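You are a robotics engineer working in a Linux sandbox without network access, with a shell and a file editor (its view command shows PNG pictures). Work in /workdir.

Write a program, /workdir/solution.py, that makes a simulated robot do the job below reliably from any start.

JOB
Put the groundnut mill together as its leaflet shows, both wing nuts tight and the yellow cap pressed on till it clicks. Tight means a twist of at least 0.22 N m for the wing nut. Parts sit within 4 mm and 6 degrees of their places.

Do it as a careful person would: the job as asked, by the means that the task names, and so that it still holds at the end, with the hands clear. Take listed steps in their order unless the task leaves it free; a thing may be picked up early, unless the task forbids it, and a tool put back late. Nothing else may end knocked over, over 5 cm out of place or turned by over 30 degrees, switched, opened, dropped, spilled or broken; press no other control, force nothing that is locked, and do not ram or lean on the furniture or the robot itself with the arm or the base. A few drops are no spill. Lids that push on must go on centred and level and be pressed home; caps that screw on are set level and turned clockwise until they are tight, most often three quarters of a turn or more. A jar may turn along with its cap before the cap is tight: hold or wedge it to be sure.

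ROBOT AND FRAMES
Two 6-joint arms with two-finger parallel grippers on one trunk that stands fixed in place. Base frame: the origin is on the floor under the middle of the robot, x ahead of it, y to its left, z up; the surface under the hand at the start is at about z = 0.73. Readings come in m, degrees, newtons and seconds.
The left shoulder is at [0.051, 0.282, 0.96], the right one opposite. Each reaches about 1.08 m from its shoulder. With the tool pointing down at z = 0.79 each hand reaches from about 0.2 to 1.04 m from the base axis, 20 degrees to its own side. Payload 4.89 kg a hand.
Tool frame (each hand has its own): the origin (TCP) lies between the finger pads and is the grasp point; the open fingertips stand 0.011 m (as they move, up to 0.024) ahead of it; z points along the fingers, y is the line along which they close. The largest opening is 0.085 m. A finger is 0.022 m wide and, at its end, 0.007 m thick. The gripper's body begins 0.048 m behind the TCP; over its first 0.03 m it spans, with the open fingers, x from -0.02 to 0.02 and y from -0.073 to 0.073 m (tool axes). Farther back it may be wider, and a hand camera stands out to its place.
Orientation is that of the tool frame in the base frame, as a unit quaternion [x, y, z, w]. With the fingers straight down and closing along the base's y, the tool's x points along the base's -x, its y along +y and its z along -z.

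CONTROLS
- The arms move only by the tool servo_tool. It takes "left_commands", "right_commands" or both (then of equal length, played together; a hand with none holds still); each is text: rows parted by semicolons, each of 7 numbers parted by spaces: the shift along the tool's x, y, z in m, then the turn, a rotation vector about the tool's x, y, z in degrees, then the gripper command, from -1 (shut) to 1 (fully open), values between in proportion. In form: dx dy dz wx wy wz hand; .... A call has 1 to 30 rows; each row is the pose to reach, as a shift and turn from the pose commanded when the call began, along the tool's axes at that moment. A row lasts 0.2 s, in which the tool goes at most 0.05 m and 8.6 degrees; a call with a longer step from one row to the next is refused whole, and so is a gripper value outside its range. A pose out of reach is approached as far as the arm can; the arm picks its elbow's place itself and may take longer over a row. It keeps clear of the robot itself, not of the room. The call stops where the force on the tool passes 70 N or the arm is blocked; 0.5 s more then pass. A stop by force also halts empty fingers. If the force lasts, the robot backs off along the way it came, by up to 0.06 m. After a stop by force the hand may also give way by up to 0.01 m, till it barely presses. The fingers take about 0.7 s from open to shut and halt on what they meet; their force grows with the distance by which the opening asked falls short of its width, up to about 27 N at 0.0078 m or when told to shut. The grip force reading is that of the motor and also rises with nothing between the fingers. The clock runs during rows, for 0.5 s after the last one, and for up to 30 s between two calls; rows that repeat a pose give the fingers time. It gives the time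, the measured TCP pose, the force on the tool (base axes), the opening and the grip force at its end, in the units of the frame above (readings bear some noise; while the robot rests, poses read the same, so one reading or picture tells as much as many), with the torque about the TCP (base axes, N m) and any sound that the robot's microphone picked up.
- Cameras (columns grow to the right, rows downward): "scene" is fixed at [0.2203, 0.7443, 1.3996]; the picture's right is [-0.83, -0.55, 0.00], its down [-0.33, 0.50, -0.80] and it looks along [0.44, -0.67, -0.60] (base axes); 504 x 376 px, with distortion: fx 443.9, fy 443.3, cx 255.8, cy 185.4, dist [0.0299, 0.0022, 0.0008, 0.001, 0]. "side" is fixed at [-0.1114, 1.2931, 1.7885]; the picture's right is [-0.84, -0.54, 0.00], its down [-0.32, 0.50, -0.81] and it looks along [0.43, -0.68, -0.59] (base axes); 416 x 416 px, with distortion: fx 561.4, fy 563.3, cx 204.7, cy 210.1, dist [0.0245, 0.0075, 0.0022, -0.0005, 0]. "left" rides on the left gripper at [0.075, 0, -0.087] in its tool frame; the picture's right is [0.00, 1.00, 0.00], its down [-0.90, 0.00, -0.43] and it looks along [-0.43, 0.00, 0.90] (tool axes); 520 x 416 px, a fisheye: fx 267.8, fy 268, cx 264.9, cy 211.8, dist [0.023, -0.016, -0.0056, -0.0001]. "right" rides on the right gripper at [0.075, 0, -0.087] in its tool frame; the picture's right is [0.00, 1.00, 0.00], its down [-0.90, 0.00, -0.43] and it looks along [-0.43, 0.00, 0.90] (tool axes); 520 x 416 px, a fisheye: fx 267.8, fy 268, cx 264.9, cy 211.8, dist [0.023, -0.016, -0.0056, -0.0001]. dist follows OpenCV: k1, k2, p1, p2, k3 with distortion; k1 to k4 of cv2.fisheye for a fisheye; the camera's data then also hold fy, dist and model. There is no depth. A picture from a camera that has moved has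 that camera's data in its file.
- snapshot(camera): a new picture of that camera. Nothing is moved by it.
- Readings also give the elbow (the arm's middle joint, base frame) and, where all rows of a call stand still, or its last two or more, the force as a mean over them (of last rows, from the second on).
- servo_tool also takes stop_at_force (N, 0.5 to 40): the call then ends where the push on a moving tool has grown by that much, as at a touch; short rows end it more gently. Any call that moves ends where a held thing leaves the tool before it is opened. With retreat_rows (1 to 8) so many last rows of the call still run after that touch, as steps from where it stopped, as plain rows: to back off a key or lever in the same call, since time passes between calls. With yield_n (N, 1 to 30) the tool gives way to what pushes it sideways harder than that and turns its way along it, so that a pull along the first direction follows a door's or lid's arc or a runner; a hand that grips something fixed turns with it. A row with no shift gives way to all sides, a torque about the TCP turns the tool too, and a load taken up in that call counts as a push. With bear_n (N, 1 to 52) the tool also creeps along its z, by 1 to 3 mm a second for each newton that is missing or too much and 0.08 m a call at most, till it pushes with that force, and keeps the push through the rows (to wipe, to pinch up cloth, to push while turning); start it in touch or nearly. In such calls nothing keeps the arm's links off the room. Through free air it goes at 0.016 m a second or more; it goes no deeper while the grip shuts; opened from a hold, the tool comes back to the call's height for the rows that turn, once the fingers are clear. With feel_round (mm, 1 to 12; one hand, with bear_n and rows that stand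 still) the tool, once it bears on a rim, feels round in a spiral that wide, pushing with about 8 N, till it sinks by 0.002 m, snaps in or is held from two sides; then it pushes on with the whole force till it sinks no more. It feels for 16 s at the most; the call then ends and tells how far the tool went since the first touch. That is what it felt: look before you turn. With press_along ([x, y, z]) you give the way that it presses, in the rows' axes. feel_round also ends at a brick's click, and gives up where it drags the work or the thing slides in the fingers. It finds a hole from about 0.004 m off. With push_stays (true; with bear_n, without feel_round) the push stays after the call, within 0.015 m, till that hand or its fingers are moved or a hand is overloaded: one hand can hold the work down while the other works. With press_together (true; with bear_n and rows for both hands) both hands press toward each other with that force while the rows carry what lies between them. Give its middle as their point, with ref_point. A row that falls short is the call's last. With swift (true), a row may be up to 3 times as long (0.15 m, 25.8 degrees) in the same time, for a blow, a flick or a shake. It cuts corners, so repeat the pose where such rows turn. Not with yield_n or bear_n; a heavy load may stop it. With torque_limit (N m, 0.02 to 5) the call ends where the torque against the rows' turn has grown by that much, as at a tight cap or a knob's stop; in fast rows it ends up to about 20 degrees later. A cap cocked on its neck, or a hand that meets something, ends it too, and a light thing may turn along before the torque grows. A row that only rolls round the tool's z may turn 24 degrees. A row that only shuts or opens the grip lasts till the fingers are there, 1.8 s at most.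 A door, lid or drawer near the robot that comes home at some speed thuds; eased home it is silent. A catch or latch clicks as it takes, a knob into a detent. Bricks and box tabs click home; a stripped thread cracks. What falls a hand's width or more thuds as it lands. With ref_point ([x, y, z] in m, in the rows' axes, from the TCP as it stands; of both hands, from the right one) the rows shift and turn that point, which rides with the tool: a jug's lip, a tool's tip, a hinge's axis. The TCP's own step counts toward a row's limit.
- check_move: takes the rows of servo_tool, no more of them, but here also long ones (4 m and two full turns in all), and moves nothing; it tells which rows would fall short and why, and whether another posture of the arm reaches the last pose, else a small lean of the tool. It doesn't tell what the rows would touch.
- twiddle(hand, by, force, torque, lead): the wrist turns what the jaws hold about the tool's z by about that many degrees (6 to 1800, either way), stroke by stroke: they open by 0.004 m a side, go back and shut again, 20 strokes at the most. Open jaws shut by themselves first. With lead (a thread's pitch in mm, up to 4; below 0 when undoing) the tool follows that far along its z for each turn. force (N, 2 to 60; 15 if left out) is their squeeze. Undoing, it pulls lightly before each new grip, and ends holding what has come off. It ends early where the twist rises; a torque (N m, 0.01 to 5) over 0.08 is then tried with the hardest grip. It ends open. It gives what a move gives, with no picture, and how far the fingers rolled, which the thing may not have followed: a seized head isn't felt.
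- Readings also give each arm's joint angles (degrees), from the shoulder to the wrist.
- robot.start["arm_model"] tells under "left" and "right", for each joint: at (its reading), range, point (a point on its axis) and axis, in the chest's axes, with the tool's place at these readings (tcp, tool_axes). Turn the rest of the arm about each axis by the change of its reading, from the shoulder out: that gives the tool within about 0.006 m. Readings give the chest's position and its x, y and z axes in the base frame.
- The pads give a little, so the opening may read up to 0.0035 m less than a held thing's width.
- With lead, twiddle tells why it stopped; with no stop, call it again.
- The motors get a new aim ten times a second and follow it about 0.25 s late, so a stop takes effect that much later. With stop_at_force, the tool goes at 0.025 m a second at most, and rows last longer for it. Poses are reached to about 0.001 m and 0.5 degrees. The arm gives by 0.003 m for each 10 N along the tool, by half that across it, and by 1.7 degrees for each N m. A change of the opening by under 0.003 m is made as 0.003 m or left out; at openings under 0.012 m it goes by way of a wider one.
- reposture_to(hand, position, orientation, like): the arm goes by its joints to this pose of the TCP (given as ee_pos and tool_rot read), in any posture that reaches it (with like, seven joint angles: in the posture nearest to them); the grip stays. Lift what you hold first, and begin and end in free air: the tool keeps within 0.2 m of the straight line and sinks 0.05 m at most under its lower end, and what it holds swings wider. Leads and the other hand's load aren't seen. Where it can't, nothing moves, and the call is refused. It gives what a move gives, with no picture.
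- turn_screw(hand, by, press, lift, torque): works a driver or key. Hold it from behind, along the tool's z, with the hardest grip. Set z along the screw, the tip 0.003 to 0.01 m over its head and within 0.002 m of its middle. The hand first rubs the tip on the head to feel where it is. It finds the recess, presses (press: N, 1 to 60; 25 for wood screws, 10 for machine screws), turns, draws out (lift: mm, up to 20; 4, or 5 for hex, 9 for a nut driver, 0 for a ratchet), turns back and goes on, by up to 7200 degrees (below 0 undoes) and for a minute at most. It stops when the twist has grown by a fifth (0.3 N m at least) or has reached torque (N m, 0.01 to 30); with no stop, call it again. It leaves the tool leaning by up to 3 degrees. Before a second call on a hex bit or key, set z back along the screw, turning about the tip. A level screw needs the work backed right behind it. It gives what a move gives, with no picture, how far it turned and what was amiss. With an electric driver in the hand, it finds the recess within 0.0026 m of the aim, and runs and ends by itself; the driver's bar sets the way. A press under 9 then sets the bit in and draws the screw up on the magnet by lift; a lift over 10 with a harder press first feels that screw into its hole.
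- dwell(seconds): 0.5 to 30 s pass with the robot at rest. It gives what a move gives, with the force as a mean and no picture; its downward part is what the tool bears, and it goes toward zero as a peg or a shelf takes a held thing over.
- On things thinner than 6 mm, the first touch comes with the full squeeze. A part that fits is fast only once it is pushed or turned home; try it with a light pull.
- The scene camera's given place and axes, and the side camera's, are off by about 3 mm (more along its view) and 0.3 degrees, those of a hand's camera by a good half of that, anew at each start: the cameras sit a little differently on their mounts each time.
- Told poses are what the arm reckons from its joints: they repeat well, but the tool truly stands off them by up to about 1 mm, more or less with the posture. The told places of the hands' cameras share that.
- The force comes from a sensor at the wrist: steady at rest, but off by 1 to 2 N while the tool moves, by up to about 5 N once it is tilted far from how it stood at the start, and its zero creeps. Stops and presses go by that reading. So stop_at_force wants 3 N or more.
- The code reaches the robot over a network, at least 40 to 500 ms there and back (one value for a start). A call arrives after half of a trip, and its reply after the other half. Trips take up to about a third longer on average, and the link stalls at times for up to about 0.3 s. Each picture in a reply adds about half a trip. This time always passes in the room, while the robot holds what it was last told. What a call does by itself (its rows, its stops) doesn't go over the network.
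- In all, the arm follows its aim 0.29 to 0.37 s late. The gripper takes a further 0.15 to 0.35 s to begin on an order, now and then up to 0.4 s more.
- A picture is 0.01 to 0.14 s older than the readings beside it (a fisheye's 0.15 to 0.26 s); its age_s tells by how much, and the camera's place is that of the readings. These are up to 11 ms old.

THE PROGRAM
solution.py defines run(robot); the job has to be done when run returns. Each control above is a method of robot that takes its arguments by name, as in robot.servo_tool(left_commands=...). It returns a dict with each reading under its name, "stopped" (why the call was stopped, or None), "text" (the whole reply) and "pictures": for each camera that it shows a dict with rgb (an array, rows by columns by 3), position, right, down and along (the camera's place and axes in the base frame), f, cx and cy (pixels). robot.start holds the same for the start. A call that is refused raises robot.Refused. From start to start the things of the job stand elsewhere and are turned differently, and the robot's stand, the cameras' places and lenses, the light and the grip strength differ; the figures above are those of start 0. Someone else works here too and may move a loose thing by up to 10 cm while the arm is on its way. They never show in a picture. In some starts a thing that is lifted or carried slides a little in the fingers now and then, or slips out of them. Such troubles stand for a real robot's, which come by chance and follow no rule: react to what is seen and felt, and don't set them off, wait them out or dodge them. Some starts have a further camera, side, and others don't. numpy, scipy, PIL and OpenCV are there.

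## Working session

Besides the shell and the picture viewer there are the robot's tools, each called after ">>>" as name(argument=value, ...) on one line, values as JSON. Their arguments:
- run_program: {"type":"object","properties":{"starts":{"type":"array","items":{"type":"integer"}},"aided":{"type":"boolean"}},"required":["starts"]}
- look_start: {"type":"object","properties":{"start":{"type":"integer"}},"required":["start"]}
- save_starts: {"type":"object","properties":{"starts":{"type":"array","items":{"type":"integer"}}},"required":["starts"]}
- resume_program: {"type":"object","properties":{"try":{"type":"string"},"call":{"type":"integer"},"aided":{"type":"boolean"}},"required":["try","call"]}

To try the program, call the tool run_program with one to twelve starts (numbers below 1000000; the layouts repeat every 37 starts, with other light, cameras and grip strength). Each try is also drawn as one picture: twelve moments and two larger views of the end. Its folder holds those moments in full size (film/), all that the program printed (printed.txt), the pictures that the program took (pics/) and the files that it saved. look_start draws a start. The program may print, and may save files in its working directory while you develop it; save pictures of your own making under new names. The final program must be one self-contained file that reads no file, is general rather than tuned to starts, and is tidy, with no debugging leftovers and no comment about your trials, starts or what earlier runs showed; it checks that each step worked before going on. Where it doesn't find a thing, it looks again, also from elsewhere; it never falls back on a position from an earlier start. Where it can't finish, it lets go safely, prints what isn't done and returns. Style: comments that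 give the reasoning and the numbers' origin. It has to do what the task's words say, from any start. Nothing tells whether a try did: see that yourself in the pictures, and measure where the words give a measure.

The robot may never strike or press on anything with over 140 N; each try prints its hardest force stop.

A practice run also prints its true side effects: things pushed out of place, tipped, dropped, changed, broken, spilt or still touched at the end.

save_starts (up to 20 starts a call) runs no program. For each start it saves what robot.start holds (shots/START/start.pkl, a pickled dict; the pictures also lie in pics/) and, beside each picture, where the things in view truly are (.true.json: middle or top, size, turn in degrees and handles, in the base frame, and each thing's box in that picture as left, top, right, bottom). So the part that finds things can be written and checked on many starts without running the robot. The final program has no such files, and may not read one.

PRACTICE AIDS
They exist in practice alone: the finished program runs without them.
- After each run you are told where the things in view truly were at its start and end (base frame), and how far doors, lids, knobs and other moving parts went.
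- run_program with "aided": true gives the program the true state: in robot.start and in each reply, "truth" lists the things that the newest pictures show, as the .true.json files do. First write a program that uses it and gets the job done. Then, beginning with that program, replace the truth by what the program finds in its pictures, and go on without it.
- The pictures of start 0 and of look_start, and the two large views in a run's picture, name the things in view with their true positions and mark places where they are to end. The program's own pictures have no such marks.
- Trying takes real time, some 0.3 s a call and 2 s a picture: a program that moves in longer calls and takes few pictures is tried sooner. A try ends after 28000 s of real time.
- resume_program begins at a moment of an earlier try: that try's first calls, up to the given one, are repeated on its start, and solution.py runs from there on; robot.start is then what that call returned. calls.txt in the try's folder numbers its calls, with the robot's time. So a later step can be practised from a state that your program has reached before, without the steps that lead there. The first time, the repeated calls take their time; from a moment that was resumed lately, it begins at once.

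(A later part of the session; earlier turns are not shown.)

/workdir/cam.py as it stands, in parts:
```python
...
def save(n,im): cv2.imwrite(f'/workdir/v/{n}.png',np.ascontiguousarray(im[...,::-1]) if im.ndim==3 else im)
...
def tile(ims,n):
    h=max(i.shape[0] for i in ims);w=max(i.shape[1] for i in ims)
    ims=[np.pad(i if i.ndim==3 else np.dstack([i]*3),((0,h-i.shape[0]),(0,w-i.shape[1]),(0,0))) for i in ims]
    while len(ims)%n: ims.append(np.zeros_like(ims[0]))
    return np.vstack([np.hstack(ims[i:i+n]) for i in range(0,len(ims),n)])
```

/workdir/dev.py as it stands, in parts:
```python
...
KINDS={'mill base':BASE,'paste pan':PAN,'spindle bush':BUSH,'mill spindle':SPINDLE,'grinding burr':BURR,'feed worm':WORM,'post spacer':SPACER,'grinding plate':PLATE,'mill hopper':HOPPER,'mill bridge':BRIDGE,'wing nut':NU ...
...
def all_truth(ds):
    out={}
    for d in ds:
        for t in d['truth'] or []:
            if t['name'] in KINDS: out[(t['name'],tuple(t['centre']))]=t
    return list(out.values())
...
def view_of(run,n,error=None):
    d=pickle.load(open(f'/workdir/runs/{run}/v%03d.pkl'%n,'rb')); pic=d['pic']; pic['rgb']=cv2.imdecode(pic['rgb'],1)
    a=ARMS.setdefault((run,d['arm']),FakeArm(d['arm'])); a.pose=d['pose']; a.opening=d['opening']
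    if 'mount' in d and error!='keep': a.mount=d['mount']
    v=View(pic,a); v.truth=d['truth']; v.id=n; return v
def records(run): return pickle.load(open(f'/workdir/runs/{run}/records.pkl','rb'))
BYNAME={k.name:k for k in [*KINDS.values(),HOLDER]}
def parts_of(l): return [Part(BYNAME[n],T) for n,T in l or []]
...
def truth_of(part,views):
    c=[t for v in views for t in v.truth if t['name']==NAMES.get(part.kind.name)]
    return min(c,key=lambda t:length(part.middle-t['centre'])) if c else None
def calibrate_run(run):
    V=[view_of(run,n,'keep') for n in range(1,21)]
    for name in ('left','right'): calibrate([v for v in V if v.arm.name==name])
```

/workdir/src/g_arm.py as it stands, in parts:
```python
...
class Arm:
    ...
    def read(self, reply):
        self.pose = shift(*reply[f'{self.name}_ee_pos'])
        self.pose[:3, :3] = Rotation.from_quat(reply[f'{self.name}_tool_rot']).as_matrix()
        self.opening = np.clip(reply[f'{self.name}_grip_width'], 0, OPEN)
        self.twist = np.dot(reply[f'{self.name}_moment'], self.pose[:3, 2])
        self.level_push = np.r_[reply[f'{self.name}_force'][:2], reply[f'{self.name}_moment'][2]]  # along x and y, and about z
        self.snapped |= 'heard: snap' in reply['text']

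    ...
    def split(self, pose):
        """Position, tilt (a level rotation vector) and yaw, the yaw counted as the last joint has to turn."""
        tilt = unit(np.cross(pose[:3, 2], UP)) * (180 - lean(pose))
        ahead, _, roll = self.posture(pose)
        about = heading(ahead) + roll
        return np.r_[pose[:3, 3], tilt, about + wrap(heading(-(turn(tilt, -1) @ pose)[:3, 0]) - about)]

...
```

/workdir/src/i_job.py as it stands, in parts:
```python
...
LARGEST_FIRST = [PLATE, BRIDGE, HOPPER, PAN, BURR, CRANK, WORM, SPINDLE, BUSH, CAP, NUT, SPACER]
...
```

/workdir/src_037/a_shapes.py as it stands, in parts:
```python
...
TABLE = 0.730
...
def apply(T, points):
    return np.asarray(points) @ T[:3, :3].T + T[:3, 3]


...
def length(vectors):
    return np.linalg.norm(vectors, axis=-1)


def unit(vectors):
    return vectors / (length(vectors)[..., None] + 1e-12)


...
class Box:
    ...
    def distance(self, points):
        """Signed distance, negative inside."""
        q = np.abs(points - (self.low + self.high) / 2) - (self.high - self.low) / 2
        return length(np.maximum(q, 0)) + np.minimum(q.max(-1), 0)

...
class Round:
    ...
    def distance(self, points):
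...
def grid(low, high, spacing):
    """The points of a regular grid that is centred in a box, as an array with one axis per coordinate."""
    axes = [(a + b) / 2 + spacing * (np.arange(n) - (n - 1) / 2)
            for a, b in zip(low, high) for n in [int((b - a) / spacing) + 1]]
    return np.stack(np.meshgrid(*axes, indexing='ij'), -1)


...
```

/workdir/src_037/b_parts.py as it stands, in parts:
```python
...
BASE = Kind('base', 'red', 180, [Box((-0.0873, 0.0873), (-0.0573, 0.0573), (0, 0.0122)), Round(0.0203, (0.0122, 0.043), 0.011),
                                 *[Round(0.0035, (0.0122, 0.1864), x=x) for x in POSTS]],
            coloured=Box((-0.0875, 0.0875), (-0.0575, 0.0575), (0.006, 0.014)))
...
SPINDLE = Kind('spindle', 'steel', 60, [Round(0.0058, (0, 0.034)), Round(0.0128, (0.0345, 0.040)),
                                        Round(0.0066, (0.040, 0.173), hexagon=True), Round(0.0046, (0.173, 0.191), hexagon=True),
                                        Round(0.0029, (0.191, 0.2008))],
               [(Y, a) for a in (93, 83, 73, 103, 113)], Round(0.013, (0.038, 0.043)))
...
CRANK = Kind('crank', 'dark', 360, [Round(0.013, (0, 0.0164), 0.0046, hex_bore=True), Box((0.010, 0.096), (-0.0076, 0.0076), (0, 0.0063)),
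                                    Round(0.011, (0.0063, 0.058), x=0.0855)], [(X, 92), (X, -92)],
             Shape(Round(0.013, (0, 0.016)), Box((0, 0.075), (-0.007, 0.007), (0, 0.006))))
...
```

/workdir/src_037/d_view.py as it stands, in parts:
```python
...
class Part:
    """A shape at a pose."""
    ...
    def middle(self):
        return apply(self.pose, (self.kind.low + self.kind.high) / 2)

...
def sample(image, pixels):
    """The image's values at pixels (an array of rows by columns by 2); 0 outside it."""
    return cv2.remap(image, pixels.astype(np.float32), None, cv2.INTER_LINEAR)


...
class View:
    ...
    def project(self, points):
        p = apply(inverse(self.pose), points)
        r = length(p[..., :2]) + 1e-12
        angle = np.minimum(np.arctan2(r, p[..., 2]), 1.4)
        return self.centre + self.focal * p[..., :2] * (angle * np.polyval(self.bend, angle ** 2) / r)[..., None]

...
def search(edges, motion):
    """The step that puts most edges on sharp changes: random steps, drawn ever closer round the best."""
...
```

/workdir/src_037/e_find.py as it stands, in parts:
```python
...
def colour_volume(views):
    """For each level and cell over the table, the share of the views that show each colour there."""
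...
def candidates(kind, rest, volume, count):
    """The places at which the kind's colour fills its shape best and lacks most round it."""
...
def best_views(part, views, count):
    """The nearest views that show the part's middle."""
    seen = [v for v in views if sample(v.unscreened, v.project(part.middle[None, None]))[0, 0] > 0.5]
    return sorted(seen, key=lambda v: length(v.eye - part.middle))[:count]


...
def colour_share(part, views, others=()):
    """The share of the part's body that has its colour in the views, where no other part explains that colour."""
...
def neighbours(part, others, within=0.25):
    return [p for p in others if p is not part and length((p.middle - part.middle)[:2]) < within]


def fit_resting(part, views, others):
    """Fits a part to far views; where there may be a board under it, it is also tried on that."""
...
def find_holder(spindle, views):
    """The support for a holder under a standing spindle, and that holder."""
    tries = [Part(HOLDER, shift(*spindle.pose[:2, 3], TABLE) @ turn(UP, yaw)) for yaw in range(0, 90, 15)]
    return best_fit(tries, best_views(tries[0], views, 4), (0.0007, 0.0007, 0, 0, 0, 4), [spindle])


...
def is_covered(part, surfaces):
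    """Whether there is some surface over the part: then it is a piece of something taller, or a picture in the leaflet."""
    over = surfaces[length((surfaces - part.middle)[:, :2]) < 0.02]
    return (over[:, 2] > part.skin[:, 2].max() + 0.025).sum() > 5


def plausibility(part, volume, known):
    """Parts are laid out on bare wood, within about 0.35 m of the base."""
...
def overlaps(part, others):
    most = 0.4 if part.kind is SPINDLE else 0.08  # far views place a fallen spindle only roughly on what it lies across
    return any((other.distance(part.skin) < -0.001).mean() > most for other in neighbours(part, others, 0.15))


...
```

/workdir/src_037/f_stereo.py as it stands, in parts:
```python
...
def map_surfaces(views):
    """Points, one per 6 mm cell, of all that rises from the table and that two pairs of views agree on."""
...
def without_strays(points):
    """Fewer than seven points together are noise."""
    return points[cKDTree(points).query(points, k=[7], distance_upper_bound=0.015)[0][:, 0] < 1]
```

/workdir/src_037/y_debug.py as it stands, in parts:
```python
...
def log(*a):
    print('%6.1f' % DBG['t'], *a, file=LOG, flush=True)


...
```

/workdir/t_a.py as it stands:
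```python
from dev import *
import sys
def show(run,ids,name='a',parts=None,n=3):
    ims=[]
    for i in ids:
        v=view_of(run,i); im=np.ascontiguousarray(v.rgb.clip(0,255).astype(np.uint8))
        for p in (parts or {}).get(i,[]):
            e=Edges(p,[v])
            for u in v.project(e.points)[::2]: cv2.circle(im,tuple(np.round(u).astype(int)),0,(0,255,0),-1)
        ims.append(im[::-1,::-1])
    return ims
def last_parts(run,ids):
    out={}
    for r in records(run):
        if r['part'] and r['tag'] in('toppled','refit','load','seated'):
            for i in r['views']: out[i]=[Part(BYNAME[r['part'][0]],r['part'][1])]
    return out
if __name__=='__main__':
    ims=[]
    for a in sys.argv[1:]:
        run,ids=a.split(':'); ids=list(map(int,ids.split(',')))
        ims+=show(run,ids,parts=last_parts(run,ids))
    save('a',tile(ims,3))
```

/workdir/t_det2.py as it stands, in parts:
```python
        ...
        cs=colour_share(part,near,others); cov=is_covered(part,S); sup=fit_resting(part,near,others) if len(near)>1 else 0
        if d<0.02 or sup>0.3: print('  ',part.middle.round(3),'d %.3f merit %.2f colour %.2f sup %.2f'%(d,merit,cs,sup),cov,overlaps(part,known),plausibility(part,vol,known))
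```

View /workdir/v/a.png

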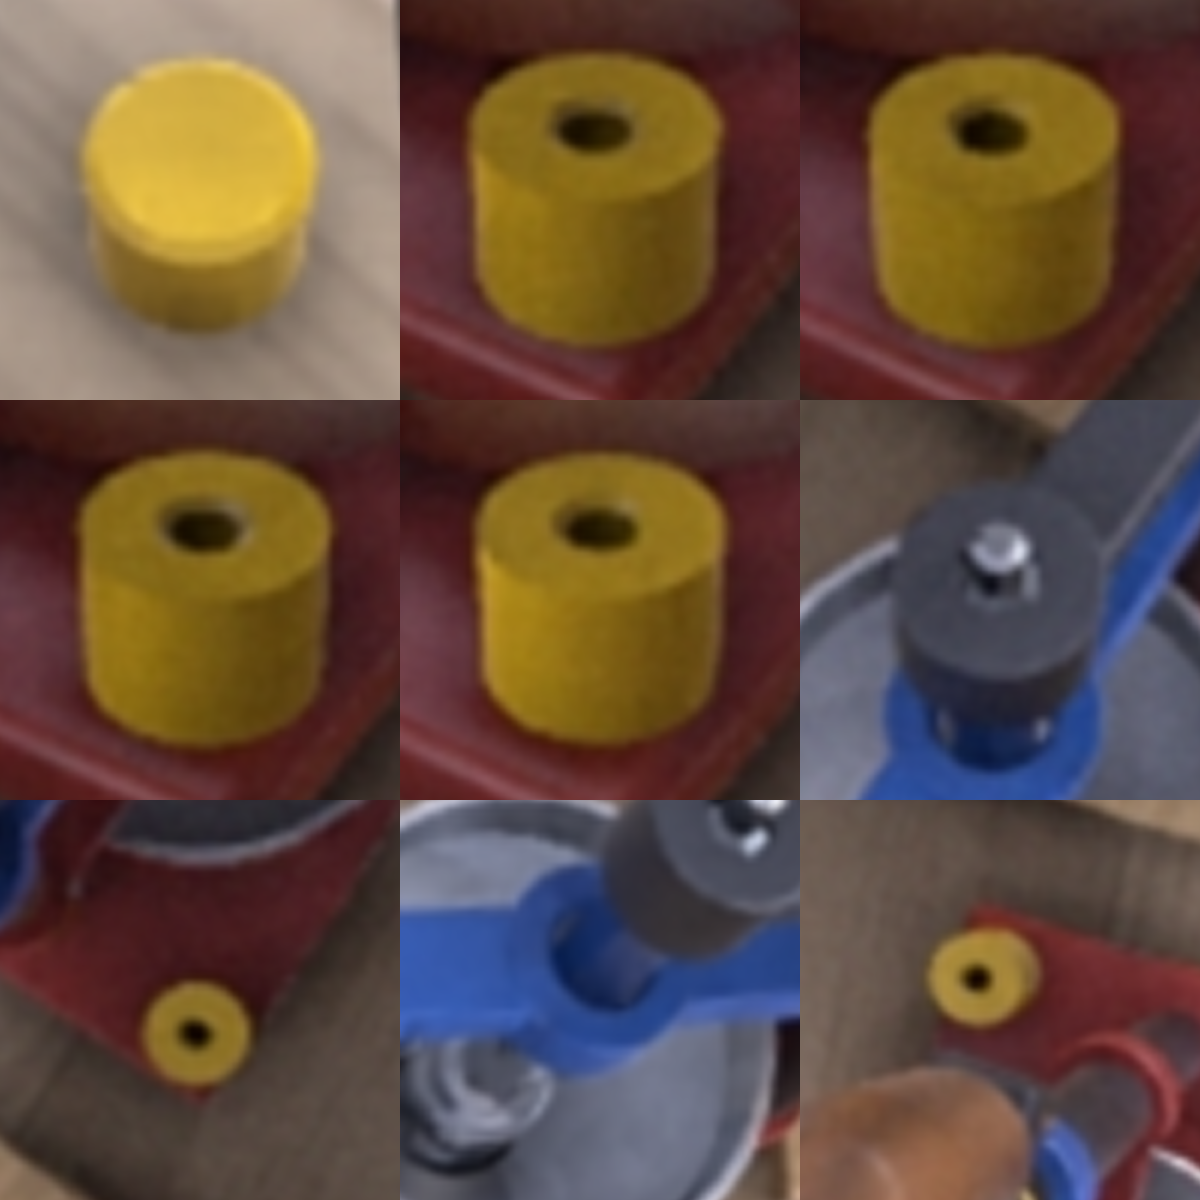

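```bash
cd /workdir; cat > t_slip.py <<'EOF'
import glob,re
n=0
for f in sorted(glob.glob('/workdir/runs/0[2-9]*/log.txt')):
    L=open(f).read().split('\n'); last=None
    if any('INJECT' in l for l in L): continue
    n+=1
    for k,l in enumerate(L):
        if 'REFIT' in l and 'moved' in l: last=k
        if 'RETRY' in l and 'slipped' in l and last:
            seg=[s for s in L[last+1:k] if ' . ' in s][2:]
            t0=float(seg[0].split()[0])
            print(f.split('/')[-2][:3],f.split('start')[1].split('/')[0], l.split('the ')[1].split(' slipped')[0], ' '.join('%.0fs:z%.0f'%(float(s.split()[0])-t0,1000*(float(re.search(r'\[([^\]]*)\]',s).group(1).split()[-1])-0.73)) for s in seg[:-1][-5:]), 'THUD' if 'thud' in ''.join(seg) else '')
print(n)
EOF
python3 t_slip.py; cat p_drop.py
```

```text
027 0 burr 0s:z25 2s:z37 
027 0 wing nut 0s:z30 2s:z56 
027 15 wing nut 0s:z27 2s:z52 
027 4 wing nut 0s:z27 2s:z39 
027 6 bush 0s:z50 2s:z62 
029 21 bush 0s:z52 2s:z120 4s:z146 
033 27 pan 0s:z36 2s:z119 
033 28 wing nut 0s:z28 2s:z40 
033 28 wing nut 0s:z27 2s:z40 5s:z85 
035 372 burr 0s:z25 2s:z36 5s:z49 
035 373 burr 0s:z25 2s:z37 5s:z66 
035 376 spacer 0s:z83 2s:z94 5s:z120 
035 378 hopper 0s:z72 2s:z84 6s:z258 THUD
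035 380 bush 0s:z50 2s:z62 6s:z120 8s:z102 10s:z109 
035 380 wing nut 0s:z28 2s:z40 4s:z97 
037 370 plate 37s:z251 41s:z212 43s:z201 45s:z206 47s:z260 
043 423 spindle 0s:z191 2s:z230 6s:z246 
043 423 spacer 0s:z84 2s:z95 4s:z95 
043 424 hopper 2s:z84 8s:z304 9s:z302 11s:z305 14s:z302 
043 425 bridge 0s:z25 2s:z37 4s:z78 
043 428 hopper 0s:z72 2s:z84 4s:z138 
043 429 pan 0s:z36 2s:z77 4s:z123 
043 429 wing nut 0s:z30 2s:z47 4s:z58 
043 429 cap 0s:z27 2s:z39 8s:z262 9s:z258 THUD
043 430 worm 0s:z49 2s:z88 5s:z122 
67
INJ = dict(load=None, left=None, seats=set(), rng=None, p=0.3, kinds=None)
real_follow = Arm.follow


def follow_drop(arm, poses, pace, **options):
    job = DBG.get('job')
    if INJ['rng'] is None:
        INJ['rng'] = np.random.default_rng(int(abs(arm.pose[0, 3] * 1e4 + arm.pose[2, 3] * 1e8)) + SEED)
    if arm.load is not None and arm.load is not INJ['load']:
        INJ['load'], INJ['left'] = arm.load, None
        if job.done not in INJ['seats'] and arm.load.kind is job.seat.kind:
            INJ['seats'].add(job.done)
            if INJ['rng'].random() < CHANCE.get(arm.load.kind.name, 0.0):
                INJ['left'] = INJ['rng'].uniform(0.04, 0.15)
    if arm.load is not None and INJ['left'] is not None and not options:
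        rows = [row for a, b in itertools.pairwise([arm.pose, *poses]) for row in arm.line(a, b, pace)][:24]
        way = np.cumsum([length((b - a)[:3, 3]) for a, b in itertools.pairwise([arm.pose, *rows])])
        if way[-1] > INJ['left']:
            k = int(np.argmax(way > INJ['left']))
            rows = (rows + rows[-1:] * 3)[:k + 1]
            rows = rows + rows[-1:] * 3
            wide = min(OPEN, arm.opening + 0.02)
            steps = [inverse(arm.pose) @ r for r in rows]
            text = '; '.join(' '.join('%.5f' % v for v in (*T[:3, 3], *Rotation.from_matrix(T[:3, :3]).as_rotvec(degrees=True), -1 if i < k else 2 * wide / OPEN - 1)) for i, T in enumerate(steps))
            reply = arm.robot.servo_tool(**{arm.name + '_commands': text})
            arm.read(reply); note_call(arm, steps, {}, reply)
            log('INJECT', arm.load.kind.name, 'foot %.3f' % arm.foot)
            kind, arm.load, arm.asked, INJ['left'] = arm.load.kind, None, wide, None
            raise Retry(f'the {kind.name} slipped out of the fingers')
        INJ['left'] -= way[-1]
    return real_follow(arm, poses, pace, **options)


Arm.follow = follow_drop
SEED = 0
CHANCE = {'spindle': .8, 'worm': .1, 'hopper': .5, 'wing nut': .2, 'crank': .6, 'cap': .8}
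```

```bash
cd /workdir; cat > t_sp.py <<'EOF'
from dev import *
import sys
run=sys.argv[1]; kind=BYNAME[sys.argv[2]]
R=records(run); sv=[r for r in R if r['tag']=='survey']; fd=[r for r in R if r['tag']=='found']
for k in map(int,sys.argv[3].split(',')):
    V=[view_of(run,n) for n in sv[k]['views']]
    if k==0: calibrate_run(run)
    S=without_strays(map_surfaces(V)); views=V[::2]
    known=[p for p in parts_of(fd[k]['mill'])+parts_of(fd[k]['loose']) if p.kind is BASE or p.kind in LARGEST_FIRST and LARGEST_FIRST.index(p.kind)<LARGEST_FIRST.index(kind)]
    vol=colour_volume(views); tr=[t for t in all_truth([dict(truth=v.truth) for v in V]) if KINDS[t['name']] is kind]
    print([(t['centre'],t['tilt']) for t in tr])
    for rest in map(int,sys.argv[4].split(',')):
      for merit,part in candidates(kind,rest,vol,int(sys.argv[5])):
        near,others=best_views(part,views,4),neighbours(part,known,0.15)
        d=min(length(part.middle-t['centre']) for t in tr)
        cs=colour_share(part,near,others); cov=is_covered(part,S); sup=fit_resting(part,near,others) if len(near)>1 else 0
        print('  ',rest,part.middle.round(3),'d %.3f merit %.2f colour %.2f sup %.2f'%(d,merit,cs,sup),cov,overlaps(part,known),'%.2f'%plausibility(part,vol,known), '%.2f'%find_holder(part,views)[0] if kind is SPINDLE and d<0.03 else '')
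EOF
python3 t_sp.py 043_start427 spindle 0,1 0 12; python3 t_a.py 043_start427:15,17,19,21,23,13
```

```text
[([0.883, -0.134, 0.843], 0)]
   0 [ 0.936 -0.38   0.842] d 0.249 merit 0.51 colour 0.97 sup 0.12 False False -0.26 
   0 [ 0.936 -0.297  0.842] d 0.170 merit 0.50 colour 0.96 sup 0.11 False False -0.13 
   0 [ 0.763 -0.367  0.842] d 0.267 merit 0.50 colour 0.96 sup 0.17 False False -0.23 
   0 [ 0.86  -0.369  0.842] d 0.243 merit 0.49 colour 0.96 sup 0.12 False False -0.22 
   0 [ 0.747 -0.296  0.842] d 0.202 merit 0.49 colour 0.99 sup 0.13 False False -0.13 
   0 [ 0.853 -0.286  0.842] d 0.164 merit 0.46 colour 0.95 sup 0.11 False False -0.16 
   0 [ 1.084 -0.171  0.842] d 0.198 merit 0.43 colour 0.74 sup 0.24 False False -0.12 
   0 [ 1.126 -0.142  0.842] d 0.246 merit 0.41 colour 0.97 sup 0.21 False False -0.15 
   0 [ 1.128 -0.102  0.842] d 0.248 merit 0.40 colour 0.90 sup 0.22 False False -0.17 
   0 [ 1.081 -0.095  0.842] d 0.201 merit 0.39 colour 0.79 sup 0.18 False False -0.16 
   0 [0.78  0.601 0.842] d 0.735 merit 0.37 colour 0.86 sup 0.13 False False -0.34 
   0 [ 0.885 -0.135  0.842] d 0.004 merit 0.33 colour 0.41 sup 0.41 False False -0.13 0.50
[([0.883, -0.134, 0.843], 0)]
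   0 [ 0.933 -0.369  0.842] d 0.251 merit 0.62 colour 0.96 sup 0.13 False False -0.23 
   0 [ 0.934 -0.291  0.842] d 0.167 merit 0.59 colour 0.97 sup 0.12 False False -0.12 
   0 [ 0.76  -0.368  0.842] d 0.275 merit 0.58 colour 0.99 sup 0.17 False False -0.22 
   0 [ 0.833 -0.378  0.842] d 0.247 merit 0.54 colour 0.98 sup 0.14 False False -0.21 
   0 [ 0.843 -0.296  0.842] d 0.162 merit 0.54 colour 0.98 sup 0.12 False False -0.16 
   0 [ 0.746 -0.292  0.842] d 0.202 merit 0.53 colour 0.98 sup 0.15 False False -0.12 
   0 [0.886 0.036 0.842] d 0.170 merit 0.45 colour 0.00 sup 0.11 False False -0.10 
   0 [0.816 0.052 0.842] d 0.196 merit 0.44 colour 0.01 sup 0.15 False False -0.00 
   0 [0.779 0.592 0.842] d 0.735 merit 0.40 colour 0.86 sup 0.12 False False -0.31 
   0 [0.881 0.067 0.842] d 0.203 merit 0.38 colour 0.00 sup 0.08 False False -0.14 
   0 [ 1.065 -0.082  0.842] d 0.189 merit 0.37 colour 0.71 sup 0.16 False False -0.12 
   0 [ 1.085 -0.169  0.842] d 0.200 merit 0.36 colour 0.62 sup 0.25 False False -0.10 
```

```bash
cd /workdir; cat > t_dark.py <<'EOF'
from dev import *
import matplotlib
EOF
python3 t_dark.py 2>&1 | tail -1; cat > t_dark.py <<'EOF'
from dev import *
out={}
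runs=sorted(glob.glob('runs/043_*')+glob.glob('runs/041_*'))
for d in runs:
    run=d.split('/')[1]; R=records(run); f=[r for r in R if r['tag']=='found'][0]
    V=[view_of(run,n) for n in range(1,25,2)]; P=parts_of(f['loose']); row={}
    for v in V:
        v.colours; L=np.log((v.rgb+8)/(v.arm.wood+8)); light=L.mean(-1); cool=L[...,2]-L[...,0]; F=np.dstack([light,cool,v.unscreened]).astype(np.float32)
        for p in P:
            if p.kind.colour!='dark' or v not in best_views(p,V,4): continue
            t=truth_of(p,V)
            if t is None or length(p.middle-t['centre'])>0.004: continue
            b=p.kind.skin; b=b[p.kind.coloured.distance(b)<0.001]; c=p.kind.coloured
            b=apply(p.pose,b); b=b+0.002*unit(p.middle-b)*(p.kind is not CRANK)
            s=sample(F,v.project(b[None]))[0]; row.setdefault(p.kind.name,[]).append(s[s[:,2]>.9,:2])
        s=sample(F,v.project(grid((0.55,-0.33,TABLE),(0.7,-0.27,TABLE),0.004)[:,:,0])).reshape(-1,3); row.setdefault('table',[]).append(s[(s[:,2]>.9)&(s[:,0]<-0.3),:2])
    print(run[-3:],' | '.join('%s L%.2f c %s'%(k,np.median(np.vstack(a)[:,0]),np.percentile(np.vstack(a)[:,1],[10,30,50,90]).round(2)) for k,a in sorted(row.items()) if len(np.vstack(a))))
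EOF
python3 t_dark.py
```

```text
ModuleNotFoundError: No module named 'matplotlib'
408 burr L-0.19 c [0.33 0.47 0.54 0.61] | crank L-0.29 c [0.16 0.33 0.44 0.53] | spacer L-0.60 c [0.09 0.2  0.29 0.49] | table L-0.51 c [-0.4  -0.27 -0.19  0.03]
410 burr L-0.09 c [0.32 0.46 0.5  0.55] | crank L-0.32 c [0.19 0.33 0.42 0.48] | spacer L-0.76 c [-0.09  0.08  0.17  0.45] | table L-0.48 c [-0.7  -0.27 -0.14  0.03]
411 burr L-0.28 c [0.31 0.46 0.52 0.6 ] | crank L-0.37 c [0.12 0.31 0.46 0.56] | spacer L-0.72 c [0.05 0.15 0.23 0.49] | table L-0.38 c [-0.38 -0.17 -0.12 -0.03]
413 burr L-0.31 c [0.19 0.35 0.39 0.44] | crank L-0.22 c [0.07 0.28 0.37 0.52] | spacer L-0.58 c [0.04 0.12 0.22 0.45] | table L-0.43 c [-0.43 -0.14 -0.09 -0.03]
416 burr L-0.26 c [0.27 0.48 0.53 0.62] | crank L-0.32 c [0.21 0.35 0.49 0.6 ] | spacer L-0.67 c [0.02 0.11 0.22 0.44] | table L-0.71 c [-0.61 -0.44 -0.34 -0.08]
419 burr L-0.13 c [0.25 0.4  0.44 0.54] | crank L-0.36 c [0.15 0.25 0.35 0.42] | spacer L-0.80 c [0.07 0.16 0.25 0.51] | table L-0.57 c [-0.65 -0.3  -0.16 -0.05]
420 burr L-0.18 c [0.24 0.41 0.44 0.56] | crank L-0.17 c [0.12 0.24 0.35 0.43] | spacer L-0.69 c [0.11 0.2  0.28 0.43] | table L-0.61 c [-0.94 -0.43 -0.27 -0.05]
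422 burr L-0.08 c [0.31 0.43 0.47 0.55] | crank L-0.31 c [0.18 0.3  0.4  0.45] | spacer L-0.67 c [0.04 0.19 0.32 0.48] | table L-0.55 c [-0.92 -0.31 -0.19 -0.01]
423 burr L-0.34 c [0.31 0.43 0.47 0.53] | crank L-0.31 c [0.1  0.26 0.38 0.59] | spacer L-0.68 c [-0.02  0.13  0.23  0.43] | table L-0.39 c [-0.51 -0.34 -0.18 -0.01]
424 burr L-0.16 c [0.29 0.46 0.48 0.53] | crank L-0.30 c [0.16 0.32 0.46 0.53] | spacer L-0.66 c [0.06 0.17 0.26 0.48] | table L-0.55 c [-0.31 -0.17 -0.09  0.09]
425 burr L-0.22 c [0.24 0.41 0.44 0.54] | crank L-0.28 c [0.14 0.3  0.38 0.46] | spacer L-0.65 c [0.06 0.15 0.26 0.47] | table L-0.52 c [-0.65 -0.34 -0.19  0.01]
426 burr L-0.19 c [0.28 0.42 0.45 0.52] | crank L-0.28 c [0.15 0.28 0.37 0.44] | spacer L-0.69 c [0.05 0.12 0.19 0.38] | table L-0.60 c [-0.51 -0.36 -0.23 -0.04]
427 burr L-0.35 c [0.25 0.37 0.42 0.5 ] | crank L-0.40 c [0.19 0.34 0.41 0.61] | spacer L-0.63 c [-0.08  0.03  0.13  0.42] | table L-0.37 c [-0.18 -0.12 -0.1  -0.04]
428 burr L-0.22 c [0.28 0.38 0.43 0.5 ] | crank L-0.37 c [0.07 0.29 0.39 0.47] | spacer L-0.79 c [0.07 0.14 0.22 0.41] | table L-0.39 c [-0.54 -0.42 -0.3  -0.06]
429 burr L-0.15 c [0.26 0.39 0.45 0.51] | crank L-0.18 c [0.17 0.28 0.38 0.47] | spacer L-0.66 c [0.07 0.14 0.22 0.43] | table L-0.62 c [-0.79 -0.41 -0.23 -0.02]
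430 burr L-0.28 c [0.3  0.52 0.59 0.65] | spacer L-0.69 c [0.08 0.16 0.25 0.51] | table L-0.42 c [-0.51 -0.16 -0.12 -0.01]
```

```bash
cd /workdir; cat > t_close.py <<'EOF'
from dev import *
ims=[]
for run in ('043_start424','043_start428','043_start425'):
  R=records(run)
  for name,tag in (('worm','refit'),('worm','load'),('burr','refit'),('plate','refit')):
    r=[r for r in R if r['part'] and r['part'][0]==name and r['tag']==tag][0]
    v=view_of(run,r['views'][0]); p=Part(BYNAME[name],r['part'][1])
    u=v.project(p.middle[None])[0]; s=dict(worm=3.2,burr=2.6,plate=2)[name];M=np.array([[s,0,160-s*u[0]],[0,s,160-s*u[1]]])
    ims.append((255*(cv2.warpAffine(v.rgb,M,(320,320),flags=cv2.INTER_CUBIC).clip(0,255)/255)**0.8).astype(np.uint8)[::-1,::-1])
save('a',tile(ims,4))
EOF
python3 t_close.py; python3 - <<'EOF'
import re,glob,collections,numpy as np
W=collections.defaultdict(list)
for f in glob.glob('/workdir/runs/04[13]*/log.txt'):
    L=open(f).read().split('\n')
    for k,l in enumerate(L):
        m=re.search(r'REFIT (\w+)',l)
        if m and k+6<len(L) and all(' . ' in x for x in L[k+1:k+5]):
            F=[float(re.search(r'F \[(.*?)\]',x).group(1).split(',')[2]) for x in (L[k-1],L[k+1],L[k+4])if ' . ' in x]
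            if len(F)==3: W[m.group(1)].append(F[2]-(F[0]+F[1])/2)
for k,v in W.items(): print(k,len(v),round(np.mean(v),2))
EOF
```

```text
bush 16 -1.45
pan 17 -1.56
spindle 16 -2.46
burr 15 -3.36
worm 16 -0.88
spacer 55 -0.81
plate 14 -4.12
hopper 16 -1.13
bridge 13 -2.43
wing 28 -0.75
crank 12 -1.94
cap 17 -0.52
```

View /workdir/v/a.png

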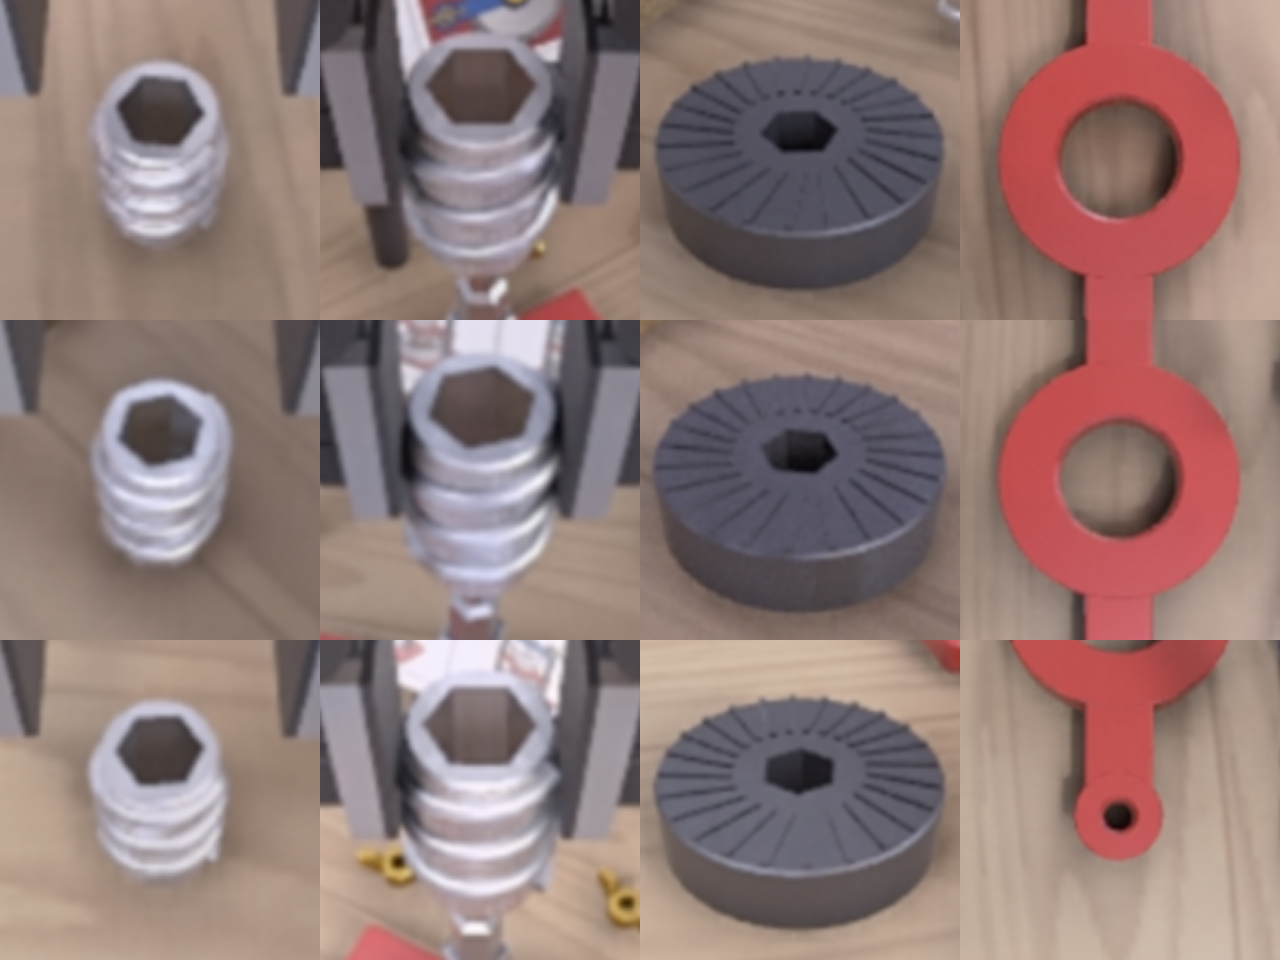

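```bash
cd /workdir; cp -r src src_043; cat src/a_shapes.py | sed -n 1,226p | head -130
```

```text
"""Assembles the groundnut mill in the order of its leaflet.

The hand cameras find every part by fitting a solid model of it to the pictures. A planner chooses
arm, grip and path against those models and a stereo map of everything else on the table. Each part
is lowered by touch and checked in its seat before the next one is fetched; a part that was moved,
dropped or cannot be reached is found again, stood upright or brought nearer.

Lengths are in metres, angles in degrees, poses are 4 x 4 matrices in the base frame.
"""
import collections
import contextlib
import copy
import functools
import itertools

import cv2
import numpy as np
from scipy import ndimage
from scipy.spatial import Delaunay, cKDTree
from scipy.spatial.transform import Rotation

TABLE = 0.730
X, Y, UP = np.eye(3)
inverse = np.linalg.inv  # not the transpose, with which rounding errors would grow from fit to fit


class Retry(Exception):
    """A step did not work, but can be tried again after a new look."""


class GiveUp(Exception):
    """The job cannot be finished."""


# ------------------------------------------------------------------------------------------ poses

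def shift(x=0.0, y=0.0, z=0.0):
    T = np.eye(4)
    T[:3, 3] = x, y, z
    return T


def turn(axis, degrees):
    T = np.eye(4)
    T[:3, :3] = cv2.Rodrigues(np.radians(degrees) * np.asarray(axis, float))[0]
    return T


def apply(T, points):
    return np.asarray(points) @ T[:3, :3].T + T[:3, 3]


def nudge(T, step):
    """T shifted by step[:3] and turned about its own origin by step[3:] (radians), in its own axes."""
    return T @ shift(*step[:3]) @ turn(np.degrees(step[3:]), 1)


def heading(vector):
    return np.degrees(np.arctan2(vector[1], vector[0]))


def yaw_of(T):
    return heading(T[:3, 0])


def lean(T):
    """Angle between the pose's z axis and straight up."""
    return np.degrees(np.arccos(np.clip(T[2, 2], -1, 1)))


def angle_between(A, B):
    return np.degrees(np.arccos(np.clip(((A[:3, :3] * B[:3, :3]).sum() - 1) / 2, -1, 1)))


def wrap(angle, period=360):
    return (angle + period / 2) % period - period / 2


def length(vectors):
    return np.linalg.norm(vectors, axis=-1)


def unit(vectors):
    return vectors / (length(vectors)[..., None] + 1e-12)


# ----------------------------------------------------------------------------------------- solids

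def outline(corners, z, spacing):
    """Points along a closed level polygon, with the unit direction of its sides there."""
    points, directions = [], []
    for a, b in zip(corners, np.roll(corners, -1, axis=0)):
        n = max(1, round(length(b - a) / spacing))
        points.append(a + np.outer((np.arange(n) + 0.5) / n, b - a))
        directions.append(np.tile(unit(b - a), (n, 1)))
    points, directions = np.vstack(points), np.vstack(directions)
    return np.c_[points, np.full(len(points), z)], np.c_[directions, np.zeros(len(points))]


class Box:
    def __init__(self, x, y, z):
        self.low, self.high = np.transpose([x, y, z])

    def distance(self, points):
        """Signed distance, negative inside."""
        q = np.abs(points - (self.low + self.high) / 2) - (self.high - self.low) / 2
        return length(np.maximum(q, 0)) + np.minimum(q.max(-1), 0)

    def rims(self, spacing):
        (x0, y0, z0), (x1, y1, z1) = self.low, self.high
        corners = np.array([[x0, y0], [x1, y0], [x1, y1], [x0, y1]])
        return [outline(corners, z, spacing) for z in (z0, z1)]

    def flanks(self, eye, spacing):
        return []


class Round:
    """A cylinder, cone or tube along z. Radii are one number or (bottom, top); a hexagon's is to its flats."""

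    def __init__(self, radius, z, bore=0.0, x=0.0, hexagon=False, hex_bore=False):
        self.radius, self.bore = np.resize(radius, 2), np.resize(bore, 2)
        self.z, self.centre, self.hexagon, self.hex_bore = z, np.array([x, 0.0]), hexagon, hex_bore
        r = self.radius.max() / (np.cos(np.pi / 6) if hexagon else 1)
        self.low, self.high = np.array([x - r, -r, z[0]]), np.array([x + r, r, z[1]])

    def distance(self, points):
        x, y, z = points[..., 0] - self.centre[0], points[..., 1], points[..., 2]
        round_r = np.hypot(x, y)
        hex_r = np.maximum(abs(x), abs(x) / 2 + abs(y) * np.cos(np.pi / 6)) if self.hexagon or self.hex_bore else 0
```

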